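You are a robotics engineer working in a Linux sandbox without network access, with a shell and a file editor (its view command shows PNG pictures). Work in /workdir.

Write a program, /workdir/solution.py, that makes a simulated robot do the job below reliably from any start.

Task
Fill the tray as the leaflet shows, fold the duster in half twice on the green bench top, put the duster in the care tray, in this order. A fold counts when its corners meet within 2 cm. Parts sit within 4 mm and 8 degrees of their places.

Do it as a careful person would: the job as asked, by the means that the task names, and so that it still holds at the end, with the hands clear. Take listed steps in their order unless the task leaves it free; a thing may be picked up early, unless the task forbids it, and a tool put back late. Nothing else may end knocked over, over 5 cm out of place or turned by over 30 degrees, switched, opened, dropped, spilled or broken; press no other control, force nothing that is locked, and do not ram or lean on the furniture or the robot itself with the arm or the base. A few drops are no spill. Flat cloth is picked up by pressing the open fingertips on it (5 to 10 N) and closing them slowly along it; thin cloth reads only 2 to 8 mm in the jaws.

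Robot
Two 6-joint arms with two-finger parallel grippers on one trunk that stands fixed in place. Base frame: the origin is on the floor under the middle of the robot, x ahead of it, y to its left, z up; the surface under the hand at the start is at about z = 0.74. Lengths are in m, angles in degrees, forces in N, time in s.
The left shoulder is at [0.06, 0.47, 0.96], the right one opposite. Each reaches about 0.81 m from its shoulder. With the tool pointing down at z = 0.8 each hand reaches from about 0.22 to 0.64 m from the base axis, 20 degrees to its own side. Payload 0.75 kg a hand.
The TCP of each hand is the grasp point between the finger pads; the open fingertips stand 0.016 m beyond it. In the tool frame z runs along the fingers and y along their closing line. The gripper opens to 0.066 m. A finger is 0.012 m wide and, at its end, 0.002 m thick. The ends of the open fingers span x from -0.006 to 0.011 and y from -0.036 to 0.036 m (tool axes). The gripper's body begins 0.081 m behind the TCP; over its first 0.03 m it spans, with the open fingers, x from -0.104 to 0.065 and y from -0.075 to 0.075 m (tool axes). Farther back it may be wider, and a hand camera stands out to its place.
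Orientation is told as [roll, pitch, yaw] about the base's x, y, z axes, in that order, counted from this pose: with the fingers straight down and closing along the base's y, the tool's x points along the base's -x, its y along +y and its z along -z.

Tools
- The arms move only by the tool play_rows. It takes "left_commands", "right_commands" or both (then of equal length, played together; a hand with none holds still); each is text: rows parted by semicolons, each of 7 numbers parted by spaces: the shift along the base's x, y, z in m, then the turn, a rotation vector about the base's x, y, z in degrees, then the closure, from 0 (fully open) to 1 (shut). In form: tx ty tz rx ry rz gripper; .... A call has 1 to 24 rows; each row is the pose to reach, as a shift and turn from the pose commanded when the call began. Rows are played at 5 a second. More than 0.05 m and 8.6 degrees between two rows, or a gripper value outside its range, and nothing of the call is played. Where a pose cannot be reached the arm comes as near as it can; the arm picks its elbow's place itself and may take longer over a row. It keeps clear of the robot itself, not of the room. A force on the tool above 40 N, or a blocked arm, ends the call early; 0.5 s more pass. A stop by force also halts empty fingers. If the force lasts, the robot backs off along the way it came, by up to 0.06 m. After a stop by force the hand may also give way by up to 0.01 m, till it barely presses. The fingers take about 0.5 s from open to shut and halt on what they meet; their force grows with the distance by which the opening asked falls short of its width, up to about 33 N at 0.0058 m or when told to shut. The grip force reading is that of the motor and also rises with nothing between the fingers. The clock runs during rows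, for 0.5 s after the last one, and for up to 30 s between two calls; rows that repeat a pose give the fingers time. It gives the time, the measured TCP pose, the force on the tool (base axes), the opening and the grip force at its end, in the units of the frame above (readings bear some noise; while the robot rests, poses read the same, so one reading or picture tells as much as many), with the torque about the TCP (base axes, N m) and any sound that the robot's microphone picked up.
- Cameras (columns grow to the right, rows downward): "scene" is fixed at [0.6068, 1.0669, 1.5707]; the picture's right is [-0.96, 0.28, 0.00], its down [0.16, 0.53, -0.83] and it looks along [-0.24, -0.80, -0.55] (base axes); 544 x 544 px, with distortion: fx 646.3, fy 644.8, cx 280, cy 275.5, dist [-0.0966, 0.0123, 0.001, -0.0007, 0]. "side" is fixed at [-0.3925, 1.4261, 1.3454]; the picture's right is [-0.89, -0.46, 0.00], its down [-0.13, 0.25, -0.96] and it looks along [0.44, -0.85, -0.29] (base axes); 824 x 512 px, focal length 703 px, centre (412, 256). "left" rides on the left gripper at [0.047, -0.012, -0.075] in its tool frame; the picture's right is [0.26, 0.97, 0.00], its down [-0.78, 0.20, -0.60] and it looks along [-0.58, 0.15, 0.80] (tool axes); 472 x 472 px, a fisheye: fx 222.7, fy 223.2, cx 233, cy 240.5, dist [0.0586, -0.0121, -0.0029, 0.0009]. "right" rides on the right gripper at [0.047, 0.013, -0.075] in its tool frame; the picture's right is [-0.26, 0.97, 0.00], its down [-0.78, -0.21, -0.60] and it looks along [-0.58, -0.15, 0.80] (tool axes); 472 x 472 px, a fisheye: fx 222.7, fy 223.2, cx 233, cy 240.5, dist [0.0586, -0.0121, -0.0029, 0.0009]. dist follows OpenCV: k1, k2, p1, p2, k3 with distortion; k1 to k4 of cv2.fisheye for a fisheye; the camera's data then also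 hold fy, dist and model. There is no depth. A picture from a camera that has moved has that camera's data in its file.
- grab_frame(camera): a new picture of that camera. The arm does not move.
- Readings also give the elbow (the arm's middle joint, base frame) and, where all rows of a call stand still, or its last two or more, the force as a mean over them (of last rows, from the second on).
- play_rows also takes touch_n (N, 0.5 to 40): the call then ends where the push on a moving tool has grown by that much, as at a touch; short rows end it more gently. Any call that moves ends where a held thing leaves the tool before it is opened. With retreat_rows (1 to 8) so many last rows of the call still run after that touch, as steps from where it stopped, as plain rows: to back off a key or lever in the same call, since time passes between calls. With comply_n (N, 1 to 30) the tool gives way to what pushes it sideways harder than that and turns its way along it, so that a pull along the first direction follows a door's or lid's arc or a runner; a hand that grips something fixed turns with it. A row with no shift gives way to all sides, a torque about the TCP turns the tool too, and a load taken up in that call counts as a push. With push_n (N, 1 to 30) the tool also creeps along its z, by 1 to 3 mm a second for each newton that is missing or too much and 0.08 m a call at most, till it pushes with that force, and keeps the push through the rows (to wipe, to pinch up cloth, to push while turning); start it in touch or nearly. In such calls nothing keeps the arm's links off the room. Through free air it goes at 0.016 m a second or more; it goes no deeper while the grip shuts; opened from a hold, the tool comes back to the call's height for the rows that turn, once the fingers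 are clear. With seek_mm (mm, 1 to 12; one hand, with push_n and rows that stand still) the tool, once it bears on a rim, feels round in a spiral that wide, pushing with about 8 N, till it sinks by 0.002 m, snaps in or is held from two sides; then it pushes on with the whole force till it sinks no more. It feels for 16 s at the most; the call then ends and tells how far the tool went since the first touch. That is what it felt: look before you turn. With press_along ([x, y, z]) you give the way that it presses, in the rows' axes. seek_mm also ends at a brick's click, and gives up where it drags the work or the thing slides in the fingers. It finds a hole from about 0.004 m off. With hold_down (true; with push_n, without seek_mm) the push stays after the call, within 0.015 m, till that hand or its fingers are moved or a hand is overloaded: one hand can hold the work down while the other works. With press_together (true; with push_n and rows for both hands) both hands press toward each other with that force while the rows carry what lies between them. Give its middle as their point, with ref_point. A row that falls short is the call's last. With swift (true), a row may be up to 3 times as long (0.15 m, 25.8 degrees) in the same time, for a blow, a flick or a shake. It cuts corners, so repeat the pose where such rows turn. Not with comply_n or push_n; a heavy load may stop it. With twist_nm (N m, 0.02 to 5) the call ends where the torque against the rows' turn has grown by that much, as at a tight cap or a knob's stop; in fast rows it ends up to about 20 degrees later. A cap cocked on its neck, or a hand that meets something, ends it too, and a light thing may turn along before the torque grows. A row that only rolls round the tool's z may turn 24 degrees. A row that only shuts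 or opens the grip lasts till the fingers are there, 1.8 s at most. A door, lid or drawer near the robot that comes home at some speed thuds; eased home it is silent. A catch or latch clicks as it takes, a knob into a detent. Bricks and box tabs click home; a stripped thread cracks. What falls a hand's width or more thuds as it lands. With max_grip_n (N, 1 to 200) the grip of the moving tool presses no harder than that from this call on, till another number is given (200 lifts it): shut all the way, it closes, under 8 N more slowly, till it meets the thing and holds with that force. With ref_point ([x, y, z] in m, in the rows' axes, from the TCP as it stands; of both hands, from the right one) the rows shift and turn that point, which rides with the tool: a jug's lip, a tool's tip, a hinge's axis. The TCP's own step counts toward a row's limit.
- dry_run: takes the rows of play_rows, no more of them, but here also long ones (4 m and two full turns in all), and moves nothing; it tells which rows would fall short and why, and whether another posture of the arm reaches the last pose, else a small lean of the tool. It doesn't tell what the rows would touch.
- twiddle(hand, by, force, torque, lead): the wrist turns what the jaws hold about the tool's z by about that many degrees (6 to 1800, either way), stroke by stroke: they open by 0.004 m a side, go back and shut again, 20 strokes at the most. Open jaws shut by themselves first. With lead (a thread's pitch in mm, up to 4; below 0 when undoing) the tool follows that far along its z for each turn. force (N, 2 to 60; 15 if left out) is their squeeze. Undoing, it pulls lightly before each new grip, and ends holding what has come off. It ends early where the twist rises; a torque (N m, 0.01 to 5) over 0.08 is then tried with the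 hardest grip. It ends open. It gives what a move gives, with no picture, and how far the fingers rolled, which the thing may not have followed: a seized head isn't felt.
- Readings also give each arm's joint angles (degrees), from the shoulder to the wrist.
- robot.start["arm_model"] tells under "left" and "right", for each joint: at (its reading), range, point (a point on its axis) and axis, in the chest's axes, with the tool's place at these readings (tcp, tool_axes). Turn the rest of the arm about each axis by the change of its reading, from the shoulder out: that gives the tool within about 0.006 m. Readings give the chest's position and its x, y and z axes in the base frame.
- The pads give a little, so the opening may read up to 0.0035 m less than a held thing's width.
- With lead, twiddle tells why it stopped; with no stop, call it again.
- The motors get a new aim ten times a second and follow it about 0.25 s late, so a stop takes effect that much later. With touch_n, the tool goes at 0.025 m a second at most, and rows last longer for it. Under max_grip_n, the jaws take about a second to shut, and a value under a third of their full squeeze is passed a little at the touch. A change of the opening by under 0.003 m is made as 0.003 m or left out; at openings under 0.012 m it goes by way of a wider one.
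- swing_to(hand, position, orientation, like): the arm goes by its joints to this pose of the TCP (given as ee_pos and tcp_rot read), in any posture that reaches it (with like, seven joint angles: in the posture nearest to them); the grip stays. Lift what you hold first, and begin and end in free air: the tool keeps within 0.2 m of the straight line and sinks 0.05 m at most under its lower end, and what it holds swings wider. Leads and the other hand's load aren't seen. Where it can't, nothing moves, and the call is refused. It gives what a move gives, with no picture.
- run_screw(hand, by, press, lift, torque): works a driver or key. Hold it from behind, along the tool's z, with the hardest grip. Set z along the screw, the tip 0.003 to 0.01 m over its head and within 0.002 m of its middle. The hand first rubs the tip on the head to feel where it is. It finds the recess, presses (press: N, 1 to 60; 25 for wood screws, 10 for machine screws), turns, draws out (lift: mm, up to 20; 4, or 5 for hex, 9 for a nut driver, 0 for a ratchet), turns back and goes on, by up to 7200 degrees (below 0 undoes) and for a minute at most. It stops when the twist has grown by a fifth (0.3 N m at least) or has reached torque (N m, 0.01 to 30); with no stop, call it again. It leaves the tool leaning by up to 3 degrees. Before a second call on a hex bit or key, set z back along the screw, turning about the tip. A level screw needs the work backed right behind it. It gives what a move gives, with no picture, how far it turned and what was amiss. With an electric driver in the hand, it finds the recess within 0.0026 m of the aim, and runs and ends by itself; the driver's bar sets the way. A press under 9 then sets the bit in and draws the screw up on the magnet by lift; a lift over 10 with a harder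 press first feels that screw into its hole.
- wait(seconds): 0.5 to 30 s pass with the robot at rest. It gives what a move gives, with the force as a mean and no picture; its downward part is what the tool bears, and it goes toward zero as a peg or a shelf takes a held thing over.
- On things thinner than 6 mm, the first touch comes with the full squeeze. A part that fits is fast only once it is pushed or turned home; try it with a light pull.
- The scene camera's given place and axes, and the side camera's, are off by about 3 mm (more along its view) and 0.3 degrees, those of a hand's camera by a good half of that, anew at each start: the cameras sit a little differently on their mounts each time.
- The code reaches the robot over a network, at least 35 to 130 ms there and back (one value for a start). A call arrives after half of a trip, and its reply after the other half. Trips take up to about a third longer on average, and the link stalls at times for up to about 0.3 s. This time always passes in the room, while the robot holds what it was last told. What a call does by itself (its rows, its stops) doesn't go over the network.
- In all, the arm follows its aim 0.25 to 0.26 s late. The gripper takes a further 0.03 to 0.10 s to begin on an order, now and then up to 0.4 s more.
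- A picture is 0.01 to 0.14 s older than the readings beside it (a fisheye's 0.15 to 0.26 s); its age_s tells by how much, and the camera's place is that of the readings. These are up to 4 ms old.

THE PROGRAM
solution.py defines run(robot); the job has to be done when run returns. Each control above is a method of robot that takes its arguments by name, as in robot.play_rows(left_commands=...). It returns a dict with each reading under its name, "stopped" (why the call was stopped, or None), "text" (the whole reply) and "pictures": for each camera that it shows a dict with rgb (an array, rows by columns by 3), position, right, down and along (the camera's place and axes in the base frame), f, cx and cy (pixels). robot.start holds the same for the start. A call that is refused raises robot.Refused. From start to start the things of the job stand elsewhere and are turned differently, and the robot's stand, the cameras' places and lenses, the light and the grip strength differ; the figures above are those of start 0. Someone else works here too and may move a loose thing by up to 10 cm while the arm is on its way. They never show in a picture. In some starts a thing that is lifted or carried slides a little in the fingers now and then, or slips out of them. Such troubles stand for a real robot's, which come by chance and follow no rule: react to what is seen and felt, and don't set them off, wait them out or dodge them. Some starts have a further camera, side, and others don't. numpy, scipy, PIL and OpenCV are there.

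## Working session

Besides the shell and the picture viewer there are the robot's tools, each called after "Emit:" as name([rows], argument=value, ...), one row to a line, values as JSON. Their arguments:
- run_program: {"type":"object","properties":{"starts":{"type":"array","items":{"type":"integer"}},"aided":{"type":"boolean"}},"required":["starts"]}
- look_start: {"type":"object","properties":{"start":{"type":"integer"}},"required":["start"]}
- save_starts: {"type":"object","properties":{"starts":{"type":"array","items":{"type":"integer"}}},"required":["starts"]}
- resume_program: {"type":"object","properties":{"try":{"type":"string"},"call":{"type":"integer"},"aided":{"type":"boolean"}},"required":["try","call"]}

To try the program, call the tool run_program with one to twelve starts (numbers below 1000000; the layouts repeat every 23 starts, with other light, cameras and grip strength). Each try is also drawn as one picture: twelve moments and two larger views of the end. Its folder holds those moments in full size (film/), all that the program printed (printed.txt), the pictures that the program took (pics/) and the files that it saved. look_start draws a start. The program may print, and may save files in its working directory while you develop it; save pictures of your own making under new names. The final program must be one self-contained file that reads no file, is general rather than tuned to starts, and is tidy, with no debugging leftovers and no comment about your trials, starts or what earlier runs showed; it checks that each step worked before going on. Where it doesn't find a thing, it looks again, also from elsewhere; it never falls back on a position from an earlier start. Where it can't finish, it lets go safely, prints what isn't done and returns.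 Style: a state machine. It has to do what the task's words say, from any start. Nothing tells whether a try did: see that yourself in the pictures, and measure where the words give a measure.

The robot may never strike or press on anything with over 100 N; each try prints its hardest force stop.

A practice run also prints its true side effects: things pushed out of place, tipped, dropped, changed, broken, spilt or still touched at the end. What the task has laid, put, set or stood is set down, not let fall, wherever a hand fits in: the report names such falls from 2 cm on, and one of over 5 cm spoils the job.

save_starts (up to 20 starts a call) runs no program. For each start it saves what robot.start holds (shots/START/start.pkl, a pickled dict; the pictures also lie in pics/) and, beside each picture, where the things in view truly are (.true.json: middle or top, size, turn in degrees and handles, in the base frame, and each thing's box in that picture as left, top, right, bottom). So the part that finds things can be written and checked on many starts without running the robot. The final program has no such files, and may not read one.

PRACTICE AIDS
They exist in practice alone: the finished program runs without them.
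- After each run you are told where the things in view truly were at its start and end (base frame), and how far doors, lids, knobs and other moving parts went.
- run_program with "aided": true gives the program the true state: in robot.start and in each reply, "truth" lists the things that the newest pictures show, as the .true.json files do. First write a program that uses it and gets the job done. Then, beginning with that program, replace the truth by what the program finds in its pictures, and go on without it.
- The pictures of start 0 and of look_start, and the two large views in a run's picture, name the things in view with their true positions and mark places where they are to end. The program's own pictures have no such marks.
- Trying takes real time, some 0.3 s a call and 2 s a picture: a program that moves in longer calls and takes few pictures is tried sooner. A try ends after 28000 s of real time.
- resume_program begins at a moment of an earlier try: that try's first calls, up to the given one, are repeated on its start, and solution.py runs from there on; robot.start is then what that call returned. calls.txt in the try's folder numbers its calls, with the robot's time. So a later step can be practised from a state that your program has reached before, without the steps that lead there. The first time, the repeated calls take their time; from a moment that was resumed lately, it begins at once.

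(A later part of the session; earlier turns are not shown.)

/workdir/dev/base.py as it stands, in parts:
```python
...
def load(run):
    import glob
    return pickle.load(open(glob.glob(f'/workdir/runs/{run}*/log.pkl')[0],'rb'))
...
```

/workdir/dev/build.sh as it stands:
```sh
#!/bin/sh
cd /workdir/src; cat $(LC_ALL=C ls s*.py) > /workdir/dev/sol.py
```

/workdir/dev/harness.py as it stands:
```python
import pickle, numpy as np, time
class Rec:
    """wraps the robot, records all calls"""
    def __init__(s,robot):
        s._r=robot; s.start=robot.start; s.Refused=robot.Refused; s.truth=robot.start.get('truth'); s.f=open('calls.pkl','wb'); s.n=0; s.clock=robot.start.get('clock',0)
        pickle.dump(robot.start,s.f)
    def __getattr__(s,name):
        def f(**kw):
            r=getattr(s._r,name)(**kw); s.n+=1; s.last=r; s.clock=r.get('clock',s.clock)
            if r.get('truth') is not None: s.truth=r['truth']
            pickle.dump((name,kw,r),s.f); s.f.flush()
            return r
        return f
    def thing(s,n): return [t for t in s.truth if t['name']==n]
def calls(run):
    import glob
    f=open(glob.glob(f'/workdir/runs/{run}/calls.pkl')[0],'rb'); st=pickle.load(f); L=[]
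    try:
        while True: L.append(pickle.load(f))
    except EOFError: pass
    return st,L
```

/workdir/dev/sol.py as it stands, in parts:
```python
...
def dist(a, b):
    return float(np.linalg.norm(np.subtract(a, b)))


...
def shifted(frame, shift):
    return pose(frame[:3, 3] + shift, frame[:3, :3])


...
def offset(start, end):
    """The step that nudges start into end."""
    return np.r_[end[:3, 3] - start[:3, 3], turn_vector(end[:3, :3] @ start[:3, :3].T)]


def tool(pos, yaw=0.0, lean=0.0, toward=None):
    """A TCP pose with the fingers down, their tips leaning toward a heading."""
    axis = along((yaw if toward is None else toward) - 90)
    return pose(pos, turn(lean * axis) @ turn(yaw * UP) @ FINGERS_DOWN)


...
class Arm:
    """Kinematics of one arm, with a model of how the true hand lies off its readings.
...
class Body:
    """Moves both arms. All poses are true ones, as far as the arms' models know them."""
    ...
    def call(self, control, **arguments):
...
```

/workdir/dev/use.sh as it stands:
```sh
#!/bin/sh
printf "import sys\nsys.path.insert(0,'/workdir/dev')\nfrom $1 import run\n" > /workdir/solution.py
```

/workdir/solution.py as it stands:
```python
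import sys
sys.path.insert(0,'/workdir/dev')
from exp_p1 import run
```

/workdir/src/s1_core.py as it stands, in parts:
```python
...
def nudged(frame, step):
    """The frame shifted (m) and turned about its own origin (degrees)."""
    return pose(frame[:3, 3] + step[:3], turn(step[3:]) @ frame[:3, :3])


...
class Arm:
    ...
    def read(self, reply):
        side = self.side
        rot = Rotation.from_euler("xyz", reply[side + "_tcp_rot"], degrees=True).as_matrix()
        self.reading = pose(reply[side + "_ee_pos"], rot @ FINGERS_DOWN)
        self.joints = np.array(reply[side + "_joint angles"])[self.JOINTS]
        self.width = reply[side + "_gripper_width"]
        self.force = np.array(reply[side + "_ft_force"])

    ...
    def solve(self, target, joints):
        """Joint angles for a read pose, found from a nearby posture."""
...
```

```bash
cd /workdir/dev && ./build.sh && cat > t13.py <<'E'
from data import *
np.set_printoptions(precision=2,suppress=True,linewidth=200)
st,L=calls('009_start3')
a=Arm('right',st); print(a.range.T)
cmd=a.reading.copy(); qc=a.joints.copy(); n=0
for i,(nm,k,r) in enumerate(L):
    if nm!='play_rows': continue
    a.read(r)
    if 'right_commands' not in k: continue
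    rows=np.array([[float(x) for x in s.split()] for s in k['right_commands'].split(';')])
    cmd=nudged(cmd,rows[-1,:6])
    if r['stopped']: cmd=a.reading.copy()
    qr=a.solve(a.reading,a.joints); qc=a.solve(cmd,qr)
    if 20<i<62: print(i,len(rows),'step',rows[-1,:3]*1000,'q',qr,'cmd-q',qc-qr,(r['stopped'] or '')[:10])
print([k for k in L[30][2]])
E
python3 t13.py
```

```text
[[-175. -104.    2. -175. -105. -175.]
 [ 175.   70.  178.  175.  126.  175.]]
32 14 step [ -17.08  323.96 -141.75] q [58.   39.07 69.56  2.25 73.37 26.79] cmd-q [ 0.33  1.27 -1.98 -0.86  0.46  0.81] 
34 3 step [  3.38   3.25 -52.98] q [57.94 44.15 70.09  2.01 67.33 27.31] cmd-q [ 0.34  1.32 -1.36 -0.79  0.1   0.85] 
35 2 step [-1.72 -1.95 -3.88] q [57.95 44.14 70.68  2.02 66.53 27.39] cmd-q [ 0.34  1.39 -1.24 -0.68  0.45  0.72] 
36 2 step [-1.42 -1.55 -1.18] q [57.94 44.32 70.88  1.98 66.5  27.39] cmd-q [ 0.34  1.29 -1.33 -0.54  0.82  0.57] 
38 4 step [ -0.15  -0.44 -43.6 ] q [57.92 46.47 71.07  1.76 63.03 28.17] cmd-q [ 0.34  3.63 -1.03 -0.21 -0.51 -0.29] 
39 3 step [ -3.65  -3.94 -23.  ] q [57.9  46.43 71.02  1.98 62.22 28.04] cmd-q [0. 0. 0. 0. 0. 0.] stopped in
40 3 step [ -4.95  -6.94 -23.6 ] q [57.95 46.36 71.23  1.68 62.   28.02] cmd-q [-0.03  2.38  0.34  0.42 -0.44 -0.75] 
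41 3 step [ -5.25  -6.44 -23.2 ] q [57.99 46.36 71.18  1.78 62.02 27.51] cmd-q [0. 0. 0. 0. 0. 0.] stopped in
43 5 step [0. 0. 0.] q [57.83 46.29 71.27  1.79 62.   27.35] cmd-q [ 0.16  0.07 -0.09 -0.    0.02  0.16] 
45 5 step [-7.08 -5.44 76.35] q [57.96 41.18 67.77  2.14 74.1  27.17] cmd-q [ 0.19 -1.32 -0.05  0.02  0.2   0.2 ] 
47 13 step [ 208.95 -271.88  -37.81] q [19.56 39.15 75.42  1.23 65.52 64.21] cmd-q [-0.46  0.62  0.21  0.78 -0.1  -0.74] 
49 3 step [ -0.93  -4.92 -43.63] q [18.73 43.97 75.62  2.51 62.39 63.15] cmd-q [-0.62  0.69  0.12  1.   -0.23 -1.35] 
50 2 step [ 0.58 -0.63 -2.03] q [18.73 44.25 75.82  2.66 61.66 62.57] cmd-q [-0.79  0.56  0.04  1.09  0.04 -1.35] 
51 2 step [ 0.28 -1.23  1.47] q [18.38 44.28 75.83  2.86 61.94 62.52] cmd-q [-0.61  0.41 -0.03  0.97  0.02 -1.28] 
52 2 step [0.48 1.47 1.67] q [18.38 44.31 75.71  2.9  62.16 62.4 ] cmd-q [-0.43  0.22  0.03  0.81 -0.23 -1.09] 
53 2 step [0.68 1.37 1.37] q [18.53 44.32 75.69  2.9  62.17 62.46] cmd-q [-0.4   0.02  0.1   0.65 -0.48 -0.96] 
54 2 step [1.08 0.07 1.37] q [18.64 44.36 75.61  2.55 62.15 62.73] cmd-q [-0.48 -0.23  0.26  0.84 -0.73 -1.1 ] 
55 2 step [0.68 0.07 1.47] q [18.66 44.33 75.65  2.66 61.51 62.7 ] cmd-q [-0.58 -0.44  0.37  0.93 -0.33 -1.23] 
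56 2 step [-1.12 -1.03  1.47] q [18.72 44.3  75.76  2.71 62.02 62.73] cmd-q [-0.74 -0.63  0.38  0.95 -0.44 -1.36] 
58 8 step [  1.45  -1.13 -31.46] q [18.55 46.43 76.03  2.75 57.92 62.45] cmd-q [-0.73  0.63  0.37  1.02 -0.29 -1.31] 
60 4 step [0. 0. 0.] q [18.42 46.5  76.09  2.96 57.91 62.  ] cmd-q [-0.59  0.58  0.3   0.8  -0.26 -0.87] 
['stopped', 'text', 'taken', 'truth', 'pictures']
```

```bash
cd /workdir/dev && cat > exp_f1.py <<'E'
from sol import *
from harness import *
np.set_printoptions(precision=1,suppress=True,linewidth=200)
K=np.r_[[1e3]*3,1,1,1]
def run(robot):
    r=Rec(robot); b=Body(r); R=b.right
    S={'cmd':R.reading.copy()}
    def rows(frames,**o):
        t=';'.join(' '.join('%.6f'%x for x in np.r_[offset(S['cmd'],f),1]) for f in frames)
        rep=b.call('play_rows',right_commands=t,**o); S['cmd']=frames[-1]
        if rep['stopped']: print('STOP',rep['stopped'][:40]); S['cmd']=R.reading.copy()
    def line(a,c,n): return [nudged(a,offset(a,c)*s) for s in np.arange(1,n+1)/n]
    def go(T,step=0.04):
        o=offset(S['cmd'],T); rows(line(S['cmd'],T,int(max(dist(o[:3],0)/step,dist(o[3:],0)/8))+1))
    T=tool([0.53,-0.33,0.87],0)
    go(tool([0.4,-0.3,1.0])); go(shifted(T,[0,0,0.05]))
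    rep=b.call('dry_run',right_commands='-0.3 0 -0.1 0 0 0 1;0.4 0 0 0 0 0 1'); print({k:v for k,v in rep.items() if k!='truth'})
    rep=b.call('dry_run',right_commands='-0.03 0 -0.01 0 0 0 1'); print({k:v for k,v in rep.items() if k!='truth'})
    def say(tag,E): print(tag,' | '.join('%.1f %.1f %.1f'%tuple(e[:3]) for e in E))
    # A: one-way approach, same command, ends at different depths
    for name,pre,opt in (('plain',np.zeros(6),{}),('pre',np.array([0.008,0.012,0,3,0,3]),{}),('pre touch',np.array([0.008,0.012,0,3,0,3]),dict(touch_n=15))):
        E=[]
        for d in (0,0,0,0.004,0.008,0.012):
            top=nudged(shifted(T,[0,0,0.045]),pre); go(top,0.02)
            mid=shifted(T,[0,0,0.024]); end=shifted(T,[0,0,-d])
            rows(line(top,mid,4)+line(mid,end,round((0.024+d)/0.004)),**opt)
            E.append(offset(end,R.reading)*K)
        say(name,E)
    # B: creep
    for gain,st in ((1,0.003),(0.5,0.003),(1,0.006),(0,0.003)):
        go(shifted(T,[0,0,0.07]),0.02); go(shifted(T,[0,0,0.03]),0.01); E=[]
        here=shifted(T,[0,0,0.03])
        for k in range(9):
            e=offset(R.reading,here); e[2]=0; here=shifted(here,[0,0,-st])
            rows([nudged(S['cmd'],e*gain+[0,0,-st,0,0,0])]); E.append(offset(here,R.reading)*K)
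        say('creep %s %s'%(gain,st),E)
    # C: dither
    E=[]
    for k in range(6):
        rng=np.random.default_rng(k); go(shifted(T,np.r_[rng.normal(size=2)*0.02,0.03]))
        v=np.array([0.008,0.008,0.01,2.5,0,2.5])
        rows([nudged(T,v*s) for s in (1,-0.85,0.7,-0.58,0.46,-0.36,0.27,-0.19,0.12,-0.06,0,0)]); E.append(offset(T,R.reading)*K)
    say('dither',E)
    E=[]
    for k in range(4): b.call('wait',seconds=1); E.append(offset(T,R.reading)*K)
    say('wait',E); print(r.clock)
E
./use.sh exp_f1
```

```text
(no output)
```

Emit:
run_program(starts=[0,3,10])

```text
start 0: the program crashed; ended at 125 s after 92 calls; force stops 0; side effects: none; picture: runs/010_start0/film.png
truly, at the start (base frame, m): wax tin middle [0.338, 0.373, 0.755], turned -179.0 degrees; oil bottle middle [0.436, 0.051, 0.782], turned -117.0 degrees; cork sanding block middle [0.385, 0.289, 0.757], turned -34.0 degrees; filler stick middle [0.327, 0.159, 0.766], turned 64.0 degrees; filler stick middle [0.399, 0.103, 0.766], turned 143.0 degrees; duster middle [0.587, 0.19, 0.762], its own corners [[0.561, 0.305, 0.745], [0.565, 0.2, 0.741], [0.689, 0.135, 0.741], [0.544, 0.22, 0.779]], 20% lying open; green bench top top [0.608, -0.05, 0.74], turned -90.0 degrees; care tray top [0.391, -0.375, 0.744], turned -90.0 degrees; care tray middle [0.428, -0.375, 0.755], turned -90.0 degrees; leaflet middle [0.753, -0.193, 0.873], turned -91.0 degrees
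truly, at the end (base frame, m): wax tin middle [0.338, 0.373, 0.755], turned -179.0 degrees; oil bottle middle [0.436, 0.051, 0.782], turned -117.0 degrees; cork sanding block middle [0.385, 0.289, 0.757], turned -34.0 degrees; filler stick middle [0.327, 0.159, 0.766], turned 64.0 degrees; filler stick middle [0.399, 0.103, 0.766], turned 143.0 degrees; duster middle [0.587, 0.19, 0.762], its own corners [[0.561, 0.305, 0.745], [0.565, 0.2, 0.741], [0.689, 0.135, 0.741], [0.544, 0.22, 0.779]], 20% lying open; green bench top top [0.608, -0.05, 0.74], turned -90.0 degrees; care tray top [0.391, -0.375, 0.744], turned -90.0 degrees; care tray middle [0.428, -0.375, 0.755], turned -90.0 degrees; leaflet middle [0.753, -0.193, 0.873], turned -91.0 degrees
 arm is stretched; short by 0.295 m and 0.0 degrees; no clear posture reaches the last pose from here)', 'pictures': {}}
{'stopped': None, 'text': 'every row is in reach', 'every row is in reach': '', 'pictures': {}}
plain -1.2 0.5 8.7 | -0.4 0.4 8.0 | -1.1 0.4 7.9 | -0.4 0.6 7.6 | -0.4 0.4 8.3 | -0.6 0.1 7.6
pre -0.3 1.0 7.7 | -1.5 0.1 5.8 | -1.0 0.3 7.5 | -1.1 0.8 8.0 | -0.2 0.4 8.6 | -0.8 0.2 7.7
pre touch -0.5 0.1 7.4 | -0.3 -0.1 6.8 | -0.7 0.5 7.4 | 0.2 0.4 6.8 | 0.0 0.8 7.7 | -0.8 0.7 7.1
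creep 1 0.003 -0.8 -0.9 6.9 | -1.1 -0.7 4.1 | 0.2 0.4 5.4 | 1.2 1.3 5.7 | 0.2 0.2 6.3 | -0.5 -0.1 7.3 | -1.5 -0.5 4.8 | 0.5 -0.4 5.8 | 1.2 0.0 7.9
creep 0.5 0.003 -1.2 0.2 6.7 | -1.3 -0.8 4.4 | -0.5 -0.8 6.2 | 1.2 -0.4 7.3 | 1.5 -0.3 7.3 | 1.3 0.3 7.3 | 0.6 0.9 7.5 | 0.4 0.9 7.9 | -0.6 0.7 5.8
creep 1 0.006 -1.0 -0.2 7.4 | 1.3 0.5 7.4 | -0.1 -0.6 7.2 | -0.3 0.3 7.8 | -0.3 0.4 7.0 | 0.7 0.6 6.9 | -0.2 0.6 7.6 | 0.0 0.2 7.4 | 0.2 -0.1 6.6
creep 0 0.003 0.0 0.7 7.3 | -0.4 0.6 7.8 | -0.3 0.7 7.6 | -0.5 0.6 8.1 | -0.2 0.7 7.8 | 0.2 0.7 7.8 | -0.8 0.3 7.3 | -0.1 0.8 7.3 | -0.7 0.4 7.9
Traceback (most recent call last):
  File "/workdir/dev/sol.py", line 713, in call
    reply = getattr(self.robot, control)(**arguments)
  File "/workdir/dev/harness.py", line 9, in f
    r=getattr(s._r,name)(**kw); s.n+=1; s.last=r; s.clock=r.get('clock',s.clock)
Refused: row 1 steps farther than a row can; nothing moved

During handling of the above exception, another exception occurred:

Traceback (most recent call last):
  File "/workdir/dev/exp_f1.py", line 42, in run
    rows([nudged(T,v*s) for s in (1,-0.85,0.7,-0.58,0.46,-0.36,0.27,-0.19,0.12,-0.06,0,0)]); E.append(offset(T,R.reading)*K)
    ~~~~^^^^^^^^^^^^^^^^^^^^^^^^^^^^^^^^^^^^^^^^^^^^^^^^^^^^^^^^^^^^^^^^^^^^^^^^^^^^^^^^^^^
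  File "/workdir/dev/exp_f1.py", line 10, in rows
    rep=b.call('play_rows',right_commands=t,**o); S['cmd']=frames[-1]
  File "/workdir/dev/sol.py", line 715, in call
    raise Setback(f"{control} was refused: {refusal}")
sol.Setback: play_rows was refused: row 1 steps farther than a row can; nothing moved

start 3: the program crashed; ended at 127 s after 92 calls; force stops 0; side effects: none; picture: runs/010_start3/film.png
truly, at the start (base frame, m): wax tin middle [0.296, 0.396, 0.755], turned 66.0 degrees; oil bottle middle [0.49, 0.39, 0.782], turned -102.0 degrees; cork sanding block middle [0.368, 0.135, 0.757], turned -20.0 degrees; filler stick middle [0.406, 0.189, 0.766], turned 169.0 degrees; filler stick middle [0.396, 0.076, 0.766], turned 174.0 degrees; duster middle [0.544, 0.205, 0.757], its own corners [[0.521, 0.317, 0.741], [0.547, 0.227, 0.74], [0.617, 0.09, 0.741], [0.493, 0.219, 0.773]], 20% lying open; green bench top top [0.608, -0.05, 0.74], turned -90.0 degrees; care tray top [0.391, -0.375, 0.744], turned -90.0 degrees
truly, at the end (base frame, m): wax tin middle [0.296, 0.396, 0.755], turned 66.0 degrees; oil bottle middle [0.49, 0.39, 0.782], turned -102.0 degrees; cork sanding block middle [0.368, 0.135, 0.757], turned -20.0 degrees; filler stick middle [0.406, 0.189, 0.766], turned 169.0 degrees; filler stick middle [0.396, 0.076, 0.766], turned 174.0 degrees; duster middle [0.544, 0.205, 0.757], its own corners [[0.521, 0.317, 0.741], [0.547, 0.227, 0.74], [0.617, 0.09, 0.741], [0.493, 0.219, 0.773]], 20% lying open; green bench top top [0.608, -0.05, 0.74], turned -90.0 degrees; care tray top [0.391, -0.375, 0.744], turned -90.0 degrees; care tray middle [0.428, -0.375, 0.755], turned -90.0 degrees; leaflet middle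 [0.731, -0.292, 0.873], turned -88.0 degrees
 and 0.0 degrees; no clear posture reaches the last pose from here)', 'pictures': {}}
{'stopped': None, 'text': 'every row is in reach', 'every row is in reach': '', 'pictures': {}}
plain -1.1 -2.4 5.9 | -1.2 -1.2 5.4 | -0.5 -0.8 6.1 | -1.9 -1.4 6.1 | -1.7 -1.3 6.1 | -1.4 -1.1 6.2
pre -1.3 -0.2 6.4 | -1.0 -1.1 6.2 | -0.5 -1.3 6.1 | -0.6 -0.9 6.3 | -0.6 -0.4 6.0 | -1.4 -1.6 5.8
pre touch 0.0 -0.7 6.5 | -1.3 -0.7 6.1 | -1.7 -0.3 6.2 | -1.0 -0.5 6.7 | -1.4 -0.5 7.3 | -1.3 -0.5 6.6
creep 1 0.003 -1.7 -1.5 3.9 | -0.6 -0.4 1.7 | 2.3 0.5 4.6 | 0.0 0.4 3.2 | -0.2 -0.1 4.2 | -1.1 0.5 3.9 | 1.5 1.3 5.4 | -0.7 -0.4 3.5 | -0.1 -0.1 5.7
creep 0.5 0.003 -0.4 -0.4 5.7 | -0.4 -1.3 5.3 | 0.0 -0.5 5.6 | -0.2 -0.4 6.0 | -0.9 1.4 6.8 | -0.3 1.3 5.9 | -0.8 0.6 5.2 | -0.2 0.0 6.5 | 0.2 -0.5 6.5
creep 1 0.006 -0.7 -1.2 4.3 | 1.8 0.2 5.5 | -0.9 -0.2 4.5 | -1.1 0.6 5.4 | 0.2 0.9 6.4 | 0.3 0.7 5.7 | -0.1 -1.1 4.9 | 0.1 -1.3 5.2 | 1.1 0.2 6.6
creep 0 0.003 -1.8 -0.6 6.1 | -1.3 -0.7 6.1 | -0.9 -0.4 6.2 | -1.3 -0.6 6.6 | -1.2 -0.6 7.2 | -1.0 -0.6 7.3 | -0.7 -0.4 6.8 | -1.7 -0.7 6.4 | -1.3 -0.6 6.9
Traceback (most recent call last):
  File "/workdir/dev/sol.py", line 713, in call
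    reply = getattr(self.robot, control)(**arguments)
  File "/workdir/dev/harness.py", line 9, in f
    r=getattr(s._r,name)(**kw); s.n+=1; s.last=r; s.clock=r.get('clock',s.clock)
Refused: row 1 steps farther than a row can; nothing moved

During handling of the above exception, another exception occurred:

Traceback (most recent call last):
  File "/workdir/dev/exp_f1.py", line 42, in run
    rows([nudged(T,v*s) for s in (1,-0.85,0.7,-0.58,0.46,-0.36,0.27,-0.19,0.12,-0.06,0,0)]); E.append(offset(T,R.reading)*K)
    ~~~~^^^^^^^^^^^^^^^^^^^^^^^^^^^^^^^^^^^^^^^^^^^^^^^^^^^^^^^^^^^^^^^^^^^^^^^^^^^^^^^^^^^
  File "/workdir/dev/exp_f1.py", line 10, in rows
    rep=b.call('play_rows',right_commands=t,**o); S['cmd']=frames[-1]
  File "/workdir/dev/sol.py", line 715, in call
    raise Setback(f"{control} was refused: {refusal}")
sol.Setback: play_rows was refused: row 1 steps farther than a row can; nothing moved

start 10: the program crashed; ended at 124 s after 92 calls; force stops 0; side effects: none; picture: runs/010_start10/film.png
truly, at the start (base frame, m): wax tin middle [0.371, 0.091, 0.755], turned -61.0 degrees; oil bottle middle [0.335, 0.246, 0.782], turned -76.0 degrees; cork sanding block middle [0.303, -0.046, 0.757], turned 8.0 degrees; filler stick middle [0.286, 0.073, 0.766], turned -95.0 degrees; filler stick middle [0.372, -0.122, 0.766], turned 59.0 degrees; duster middle [0.511, 0.062, 0.759], its own corners [[0.486, 0.175, 0.741], [0.495, 0.079, 0.741], [0.598, -0.04, 0.741], [0.467, 0.081, 0.766]], 19% lying open; green bench top top [0.608, -0.25, 0.74], turned -90.0 degrees; care tray top [0.391, -0.575, 0.744], turned -90.0 degrees; care tray middle [0.428, -0.575, 0.755], turned -90.0 degrees
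truly, at the end (base frame, m): wax tin middle [0.371, 0.091, 0.755], turned -61.0 degrees; oil bottle middle [0.335, 0.246, 0.782], turned -76.0 degrees; cork sanding block middle [0.303, -0.046, 0.757], turned 8.0 degrees; filler stick middle [0.286, 0.073, 0.766], turned -95.0 degrees; filler stick middle [0.372, -0.122, 0.766], turned 59.0 degrees; duster middle [0.511, 0.062, 0.759], its own corners [[0.486, 0.175, 0.741], [0.495, 0.079, 0.741], [0.598, -0.04, 0.741], [0.467, 0.081, 0.766]], 19% lying open; green bench top top [0.608, -0.25, 0.74], turned -90.0 degrees; care tray top [0.391, -0.575, 0.744], turned -90.0 degrees; leaflet middle [0.775, -0.27, 0.873], turned -82.0 degrees; care tray middle [0.428, -0.575, 0.755], turned -90.0 degrees
t by 0.294 m and 0.0 degrees; no clear posture reaches the last pose from here)', 'pictures': {}}
{'stopped': None, 'text': 'every row is in reach', 'every row is in reach': '', 'pictures': {}}
plain -0.3 -0.5 3.4 | -1.0 -0.5 2.9 | -1.4 -0.4 3.4 | -0.5 -0.4 3.5 | -0.5 -0.3 3.0 | -1.1 -0.4 3.7
pre -1.9 0.1 1.6 | -1.9 0.6 2.8 | -1.8 -0.1 2.5 | -1.2 0.5 3.0 | -1.7 0.2 3.8 | -0.5 0.1 3.0
pre touch -1.3 0.2 3.1 | -1.3 0.3 3.0 | -1.0 0.3 3.5 | -1.1 0.6 3.0 | -1.3 -0.2 3.7 | -0.7 1.1 3.2
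creep 1 0.003 -0.5 -2.0 1.9 | -1.2 -1.1 -0.4 | 2.0 0.4 0.9 | 0.6 1.2 1.4 | -0.1 1.0 2.5 | -0.4 0.3 3.2 | 0.4 0.6 2.9 | -0.6 0.4 3.0 | -0.5 -0.1 0.9
creep 0.5 0.003 0.0 0.0 3.4 | 0.0 0.0 3.4 | -0.6 0.7 2.6 | -0.8 0.6 2.9 | 0.2 -0.8 2.6 | 0.0 -0.6 2.5 | -1.0 -0.2 1.0 | 0.1 0.0 2.1 | -0.3 -0.7 2.6
creep 1 0.006 0.0 0.3 2.8 | -0.9 -0.2 2.0 | 0.2 -0.2 2.8 | 0.4 -0.5 2.5 | 0.5 0.0 3.5 | -0.7 -0.5 2.6 | -0.2 -0.2 3.2 | 0.2 -0.1 4.0 | -0.9 -0.4 1.3
creep 0 0.003 -0.5 -0.1 3.0 | -0.7 -0.3 3.3 | -0.8 -0.1 3.0 | -1.2 -0.2 2.8 | -1.7 -0.3 3.1 | -1.1 -0.2 3.0 | -1.0 0.0 2.9 | -1.2 -0.2 2.8 | -1.6 -0.4 1.4
Traceback (most recent call last):
  File "/workdir/dev/sol.py", line 713, in call
    reply = getattr(self.robot, control)(**arguments)
  File "/workdir/dev/harness.py", line 9, in f
    r=getattr(s._r,name)(**kw); s.n+=1; s.last=r; s.clock=r.get('clock',s.clock)
Refused: row 1 steps farther than a row can; nothing moved

During handling of the above exception, another exception occurred:

Traceback (most recent call last):
  File "/workdir/dev/exp_f1.py", line 42, in run
    rows([nudged(T,v*s) for s in (1,-0.85,0.7,-0.58,0.46,-0.36,0.27,-0.19,0.12,-0.06,0,0)]); E.append(offset(T,R.reading)*K)
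    ~~~~^^^^^^^^^^^^^^^^^^^^^^^^^^^^^^^^^^^^^^^^^^^^^^^^^^^^^^^^^^^^^^^^^^^^^^^^^^^^^^^^^^^
  File "/workdir/dev/exp_f1.py", line 10, in rows
    rep=b.call('play_rows',right_commands=t,**o); S['cmd']=frames[-1]
  File "/workdir/dev/sol.py", line 715, in call
    raise Setback(f"{control} was refused: {refusal}")
sol.Setback: play_rows was refused: row 1 steps farther than a row can; nothing moved
```

```bash
cd /workdir && df -h . | tail -1; ls runs/009_start3/pics | head -8; head -12 runs/009_start3/calls.txt | cut -c1-120; python3 - <<'E'
import json,glob,numpy as np
for n in range(23):
    T={}
    for c in ('scene','side','left','right'):
        try:
            for t in json.load(open(f'shots/{n}/pics/000_{c}.true.json'))['things']:
                if 'centre' in t: T[(t['name'],tuple(t['centre']))]=t
        except FileNotFoundError: pass
    o={'wax tin':'T','oil bottle':'B','cork sanding block':'C','filler stick':'S','duster':'D','care tray':'Y','leaflet':'L'}
    print(n,' '.join('%s(%d,%d)'%(o[k[0]],k[1][0]*1000,k[1][1]*1000) for k in sorted(T,key=lambda k:list(o).index(k[0]))))
E
```

```text
/dev/vda        252G  2.7G   79G   4% /
000_left.json
000_left.png
000_right.json
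000_right.png
000_scene.json
000_scene.png
000_side.json
000_side.png
1 2.2 s play_rows
2 4.6 s play_rows
3 4.6 s grab_frame
4 5.8 s play_rows
5 6.8 s play_rows
6 7.7 s play_rows
7 7.8 s grab_frame
8 9.2 s play_rows
9 10.1 s play_rows
10 10.2 s grab_frame
11 12.4 s play_rows
12 12.4 s grab_frame
0 T(338,373) B(436,51) C(385,289) S(327,159) S(399,103) D(587,190) Y(428,-375) L(753,-193)
1 T(414,282) B(363,443) C(503,485) S(333,108) S(389,151) D(577,214)
2 T(373,182) B(438,375) C(313,87) S(493,360) S(366,280) D(561,245)
3 T(296,396) B(490,390) C(368,135) S(406,189) S(396,76) D(544,205)
4 T(386,322) B(387,11) C(316,170) S(449,451) S(272,304) D(539,231)
5 T(328,86) B(344,163) C(467,436) S(378,436) S(290,248) D(551,197)
6 T(418,379) B(374,233) C(435,25) S(338,160) S(353,394) D(563,243) Y(428,-375) L(760,-155)
7 T(321,379) B(317,475) C(346,302) S(378,506) S(585,406) D(524,259) Y(428,-275)
8 T(311,105) B(317,310) C(535,404) S(416,418) S(309,227) D(547,244) Y(428,-375)
9 T(381,256) B(391,86) C(298,60) S(420,-165) S(332,170) D(497,-47)
10 T(371,91) B(335,246) C(303,-46) S(286,73) S(372,-122) D(511,62) Y(428,-575)
11 T(286,379) B(382,167) C(287,260) S(498,384) S(243,165) D(533,210)
12 T(403,401) B(420,73) C(390,154) S(329,-9) S(290,257) D(545,223) Y(428,-375) L(751,-102)
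13 T(318,249) B(447,267) C(393,355) S(312,167) S(337,315) D(560,233)
14 T(331,308) B(457,380) C(278,77) S(317,181) S(424,265) D(537,177) Y(428,-375)
15 T(382,268) B(506,446) C(289,251) S(400,-27) S(305,392) D(490,192) Y(428,-375)
16 T(475,373) B(300,422) C(464,51) S(329,297) S(374,332) D(634,284) Y(478,-325)
17 T(300,263) B(400,188) C(419,267) S(294,341) S(334,133) D(565,244) Y(428,-375)
18 T(368,408) B(346,130) C(338,247) S(299,314) S(279,468) D(536,296) Y(428,-275)
19 T(377,281) B(313,176) C(297,377) S(290,126) S(381,103) D(551,261) Y(428,-375)
20 T(431,476) B(430,224) C(569,419) S(410,370) S(309,377) D(589,255) Y(478,-325)
21 T(377,329) B(306,229) C(410,26) S(411,247) S(379,405) D(576,243)
22 T(436,316) B(287,64) C(291,247) S(425,478) S(410,41) D(524,214) Y(428,-375)
```

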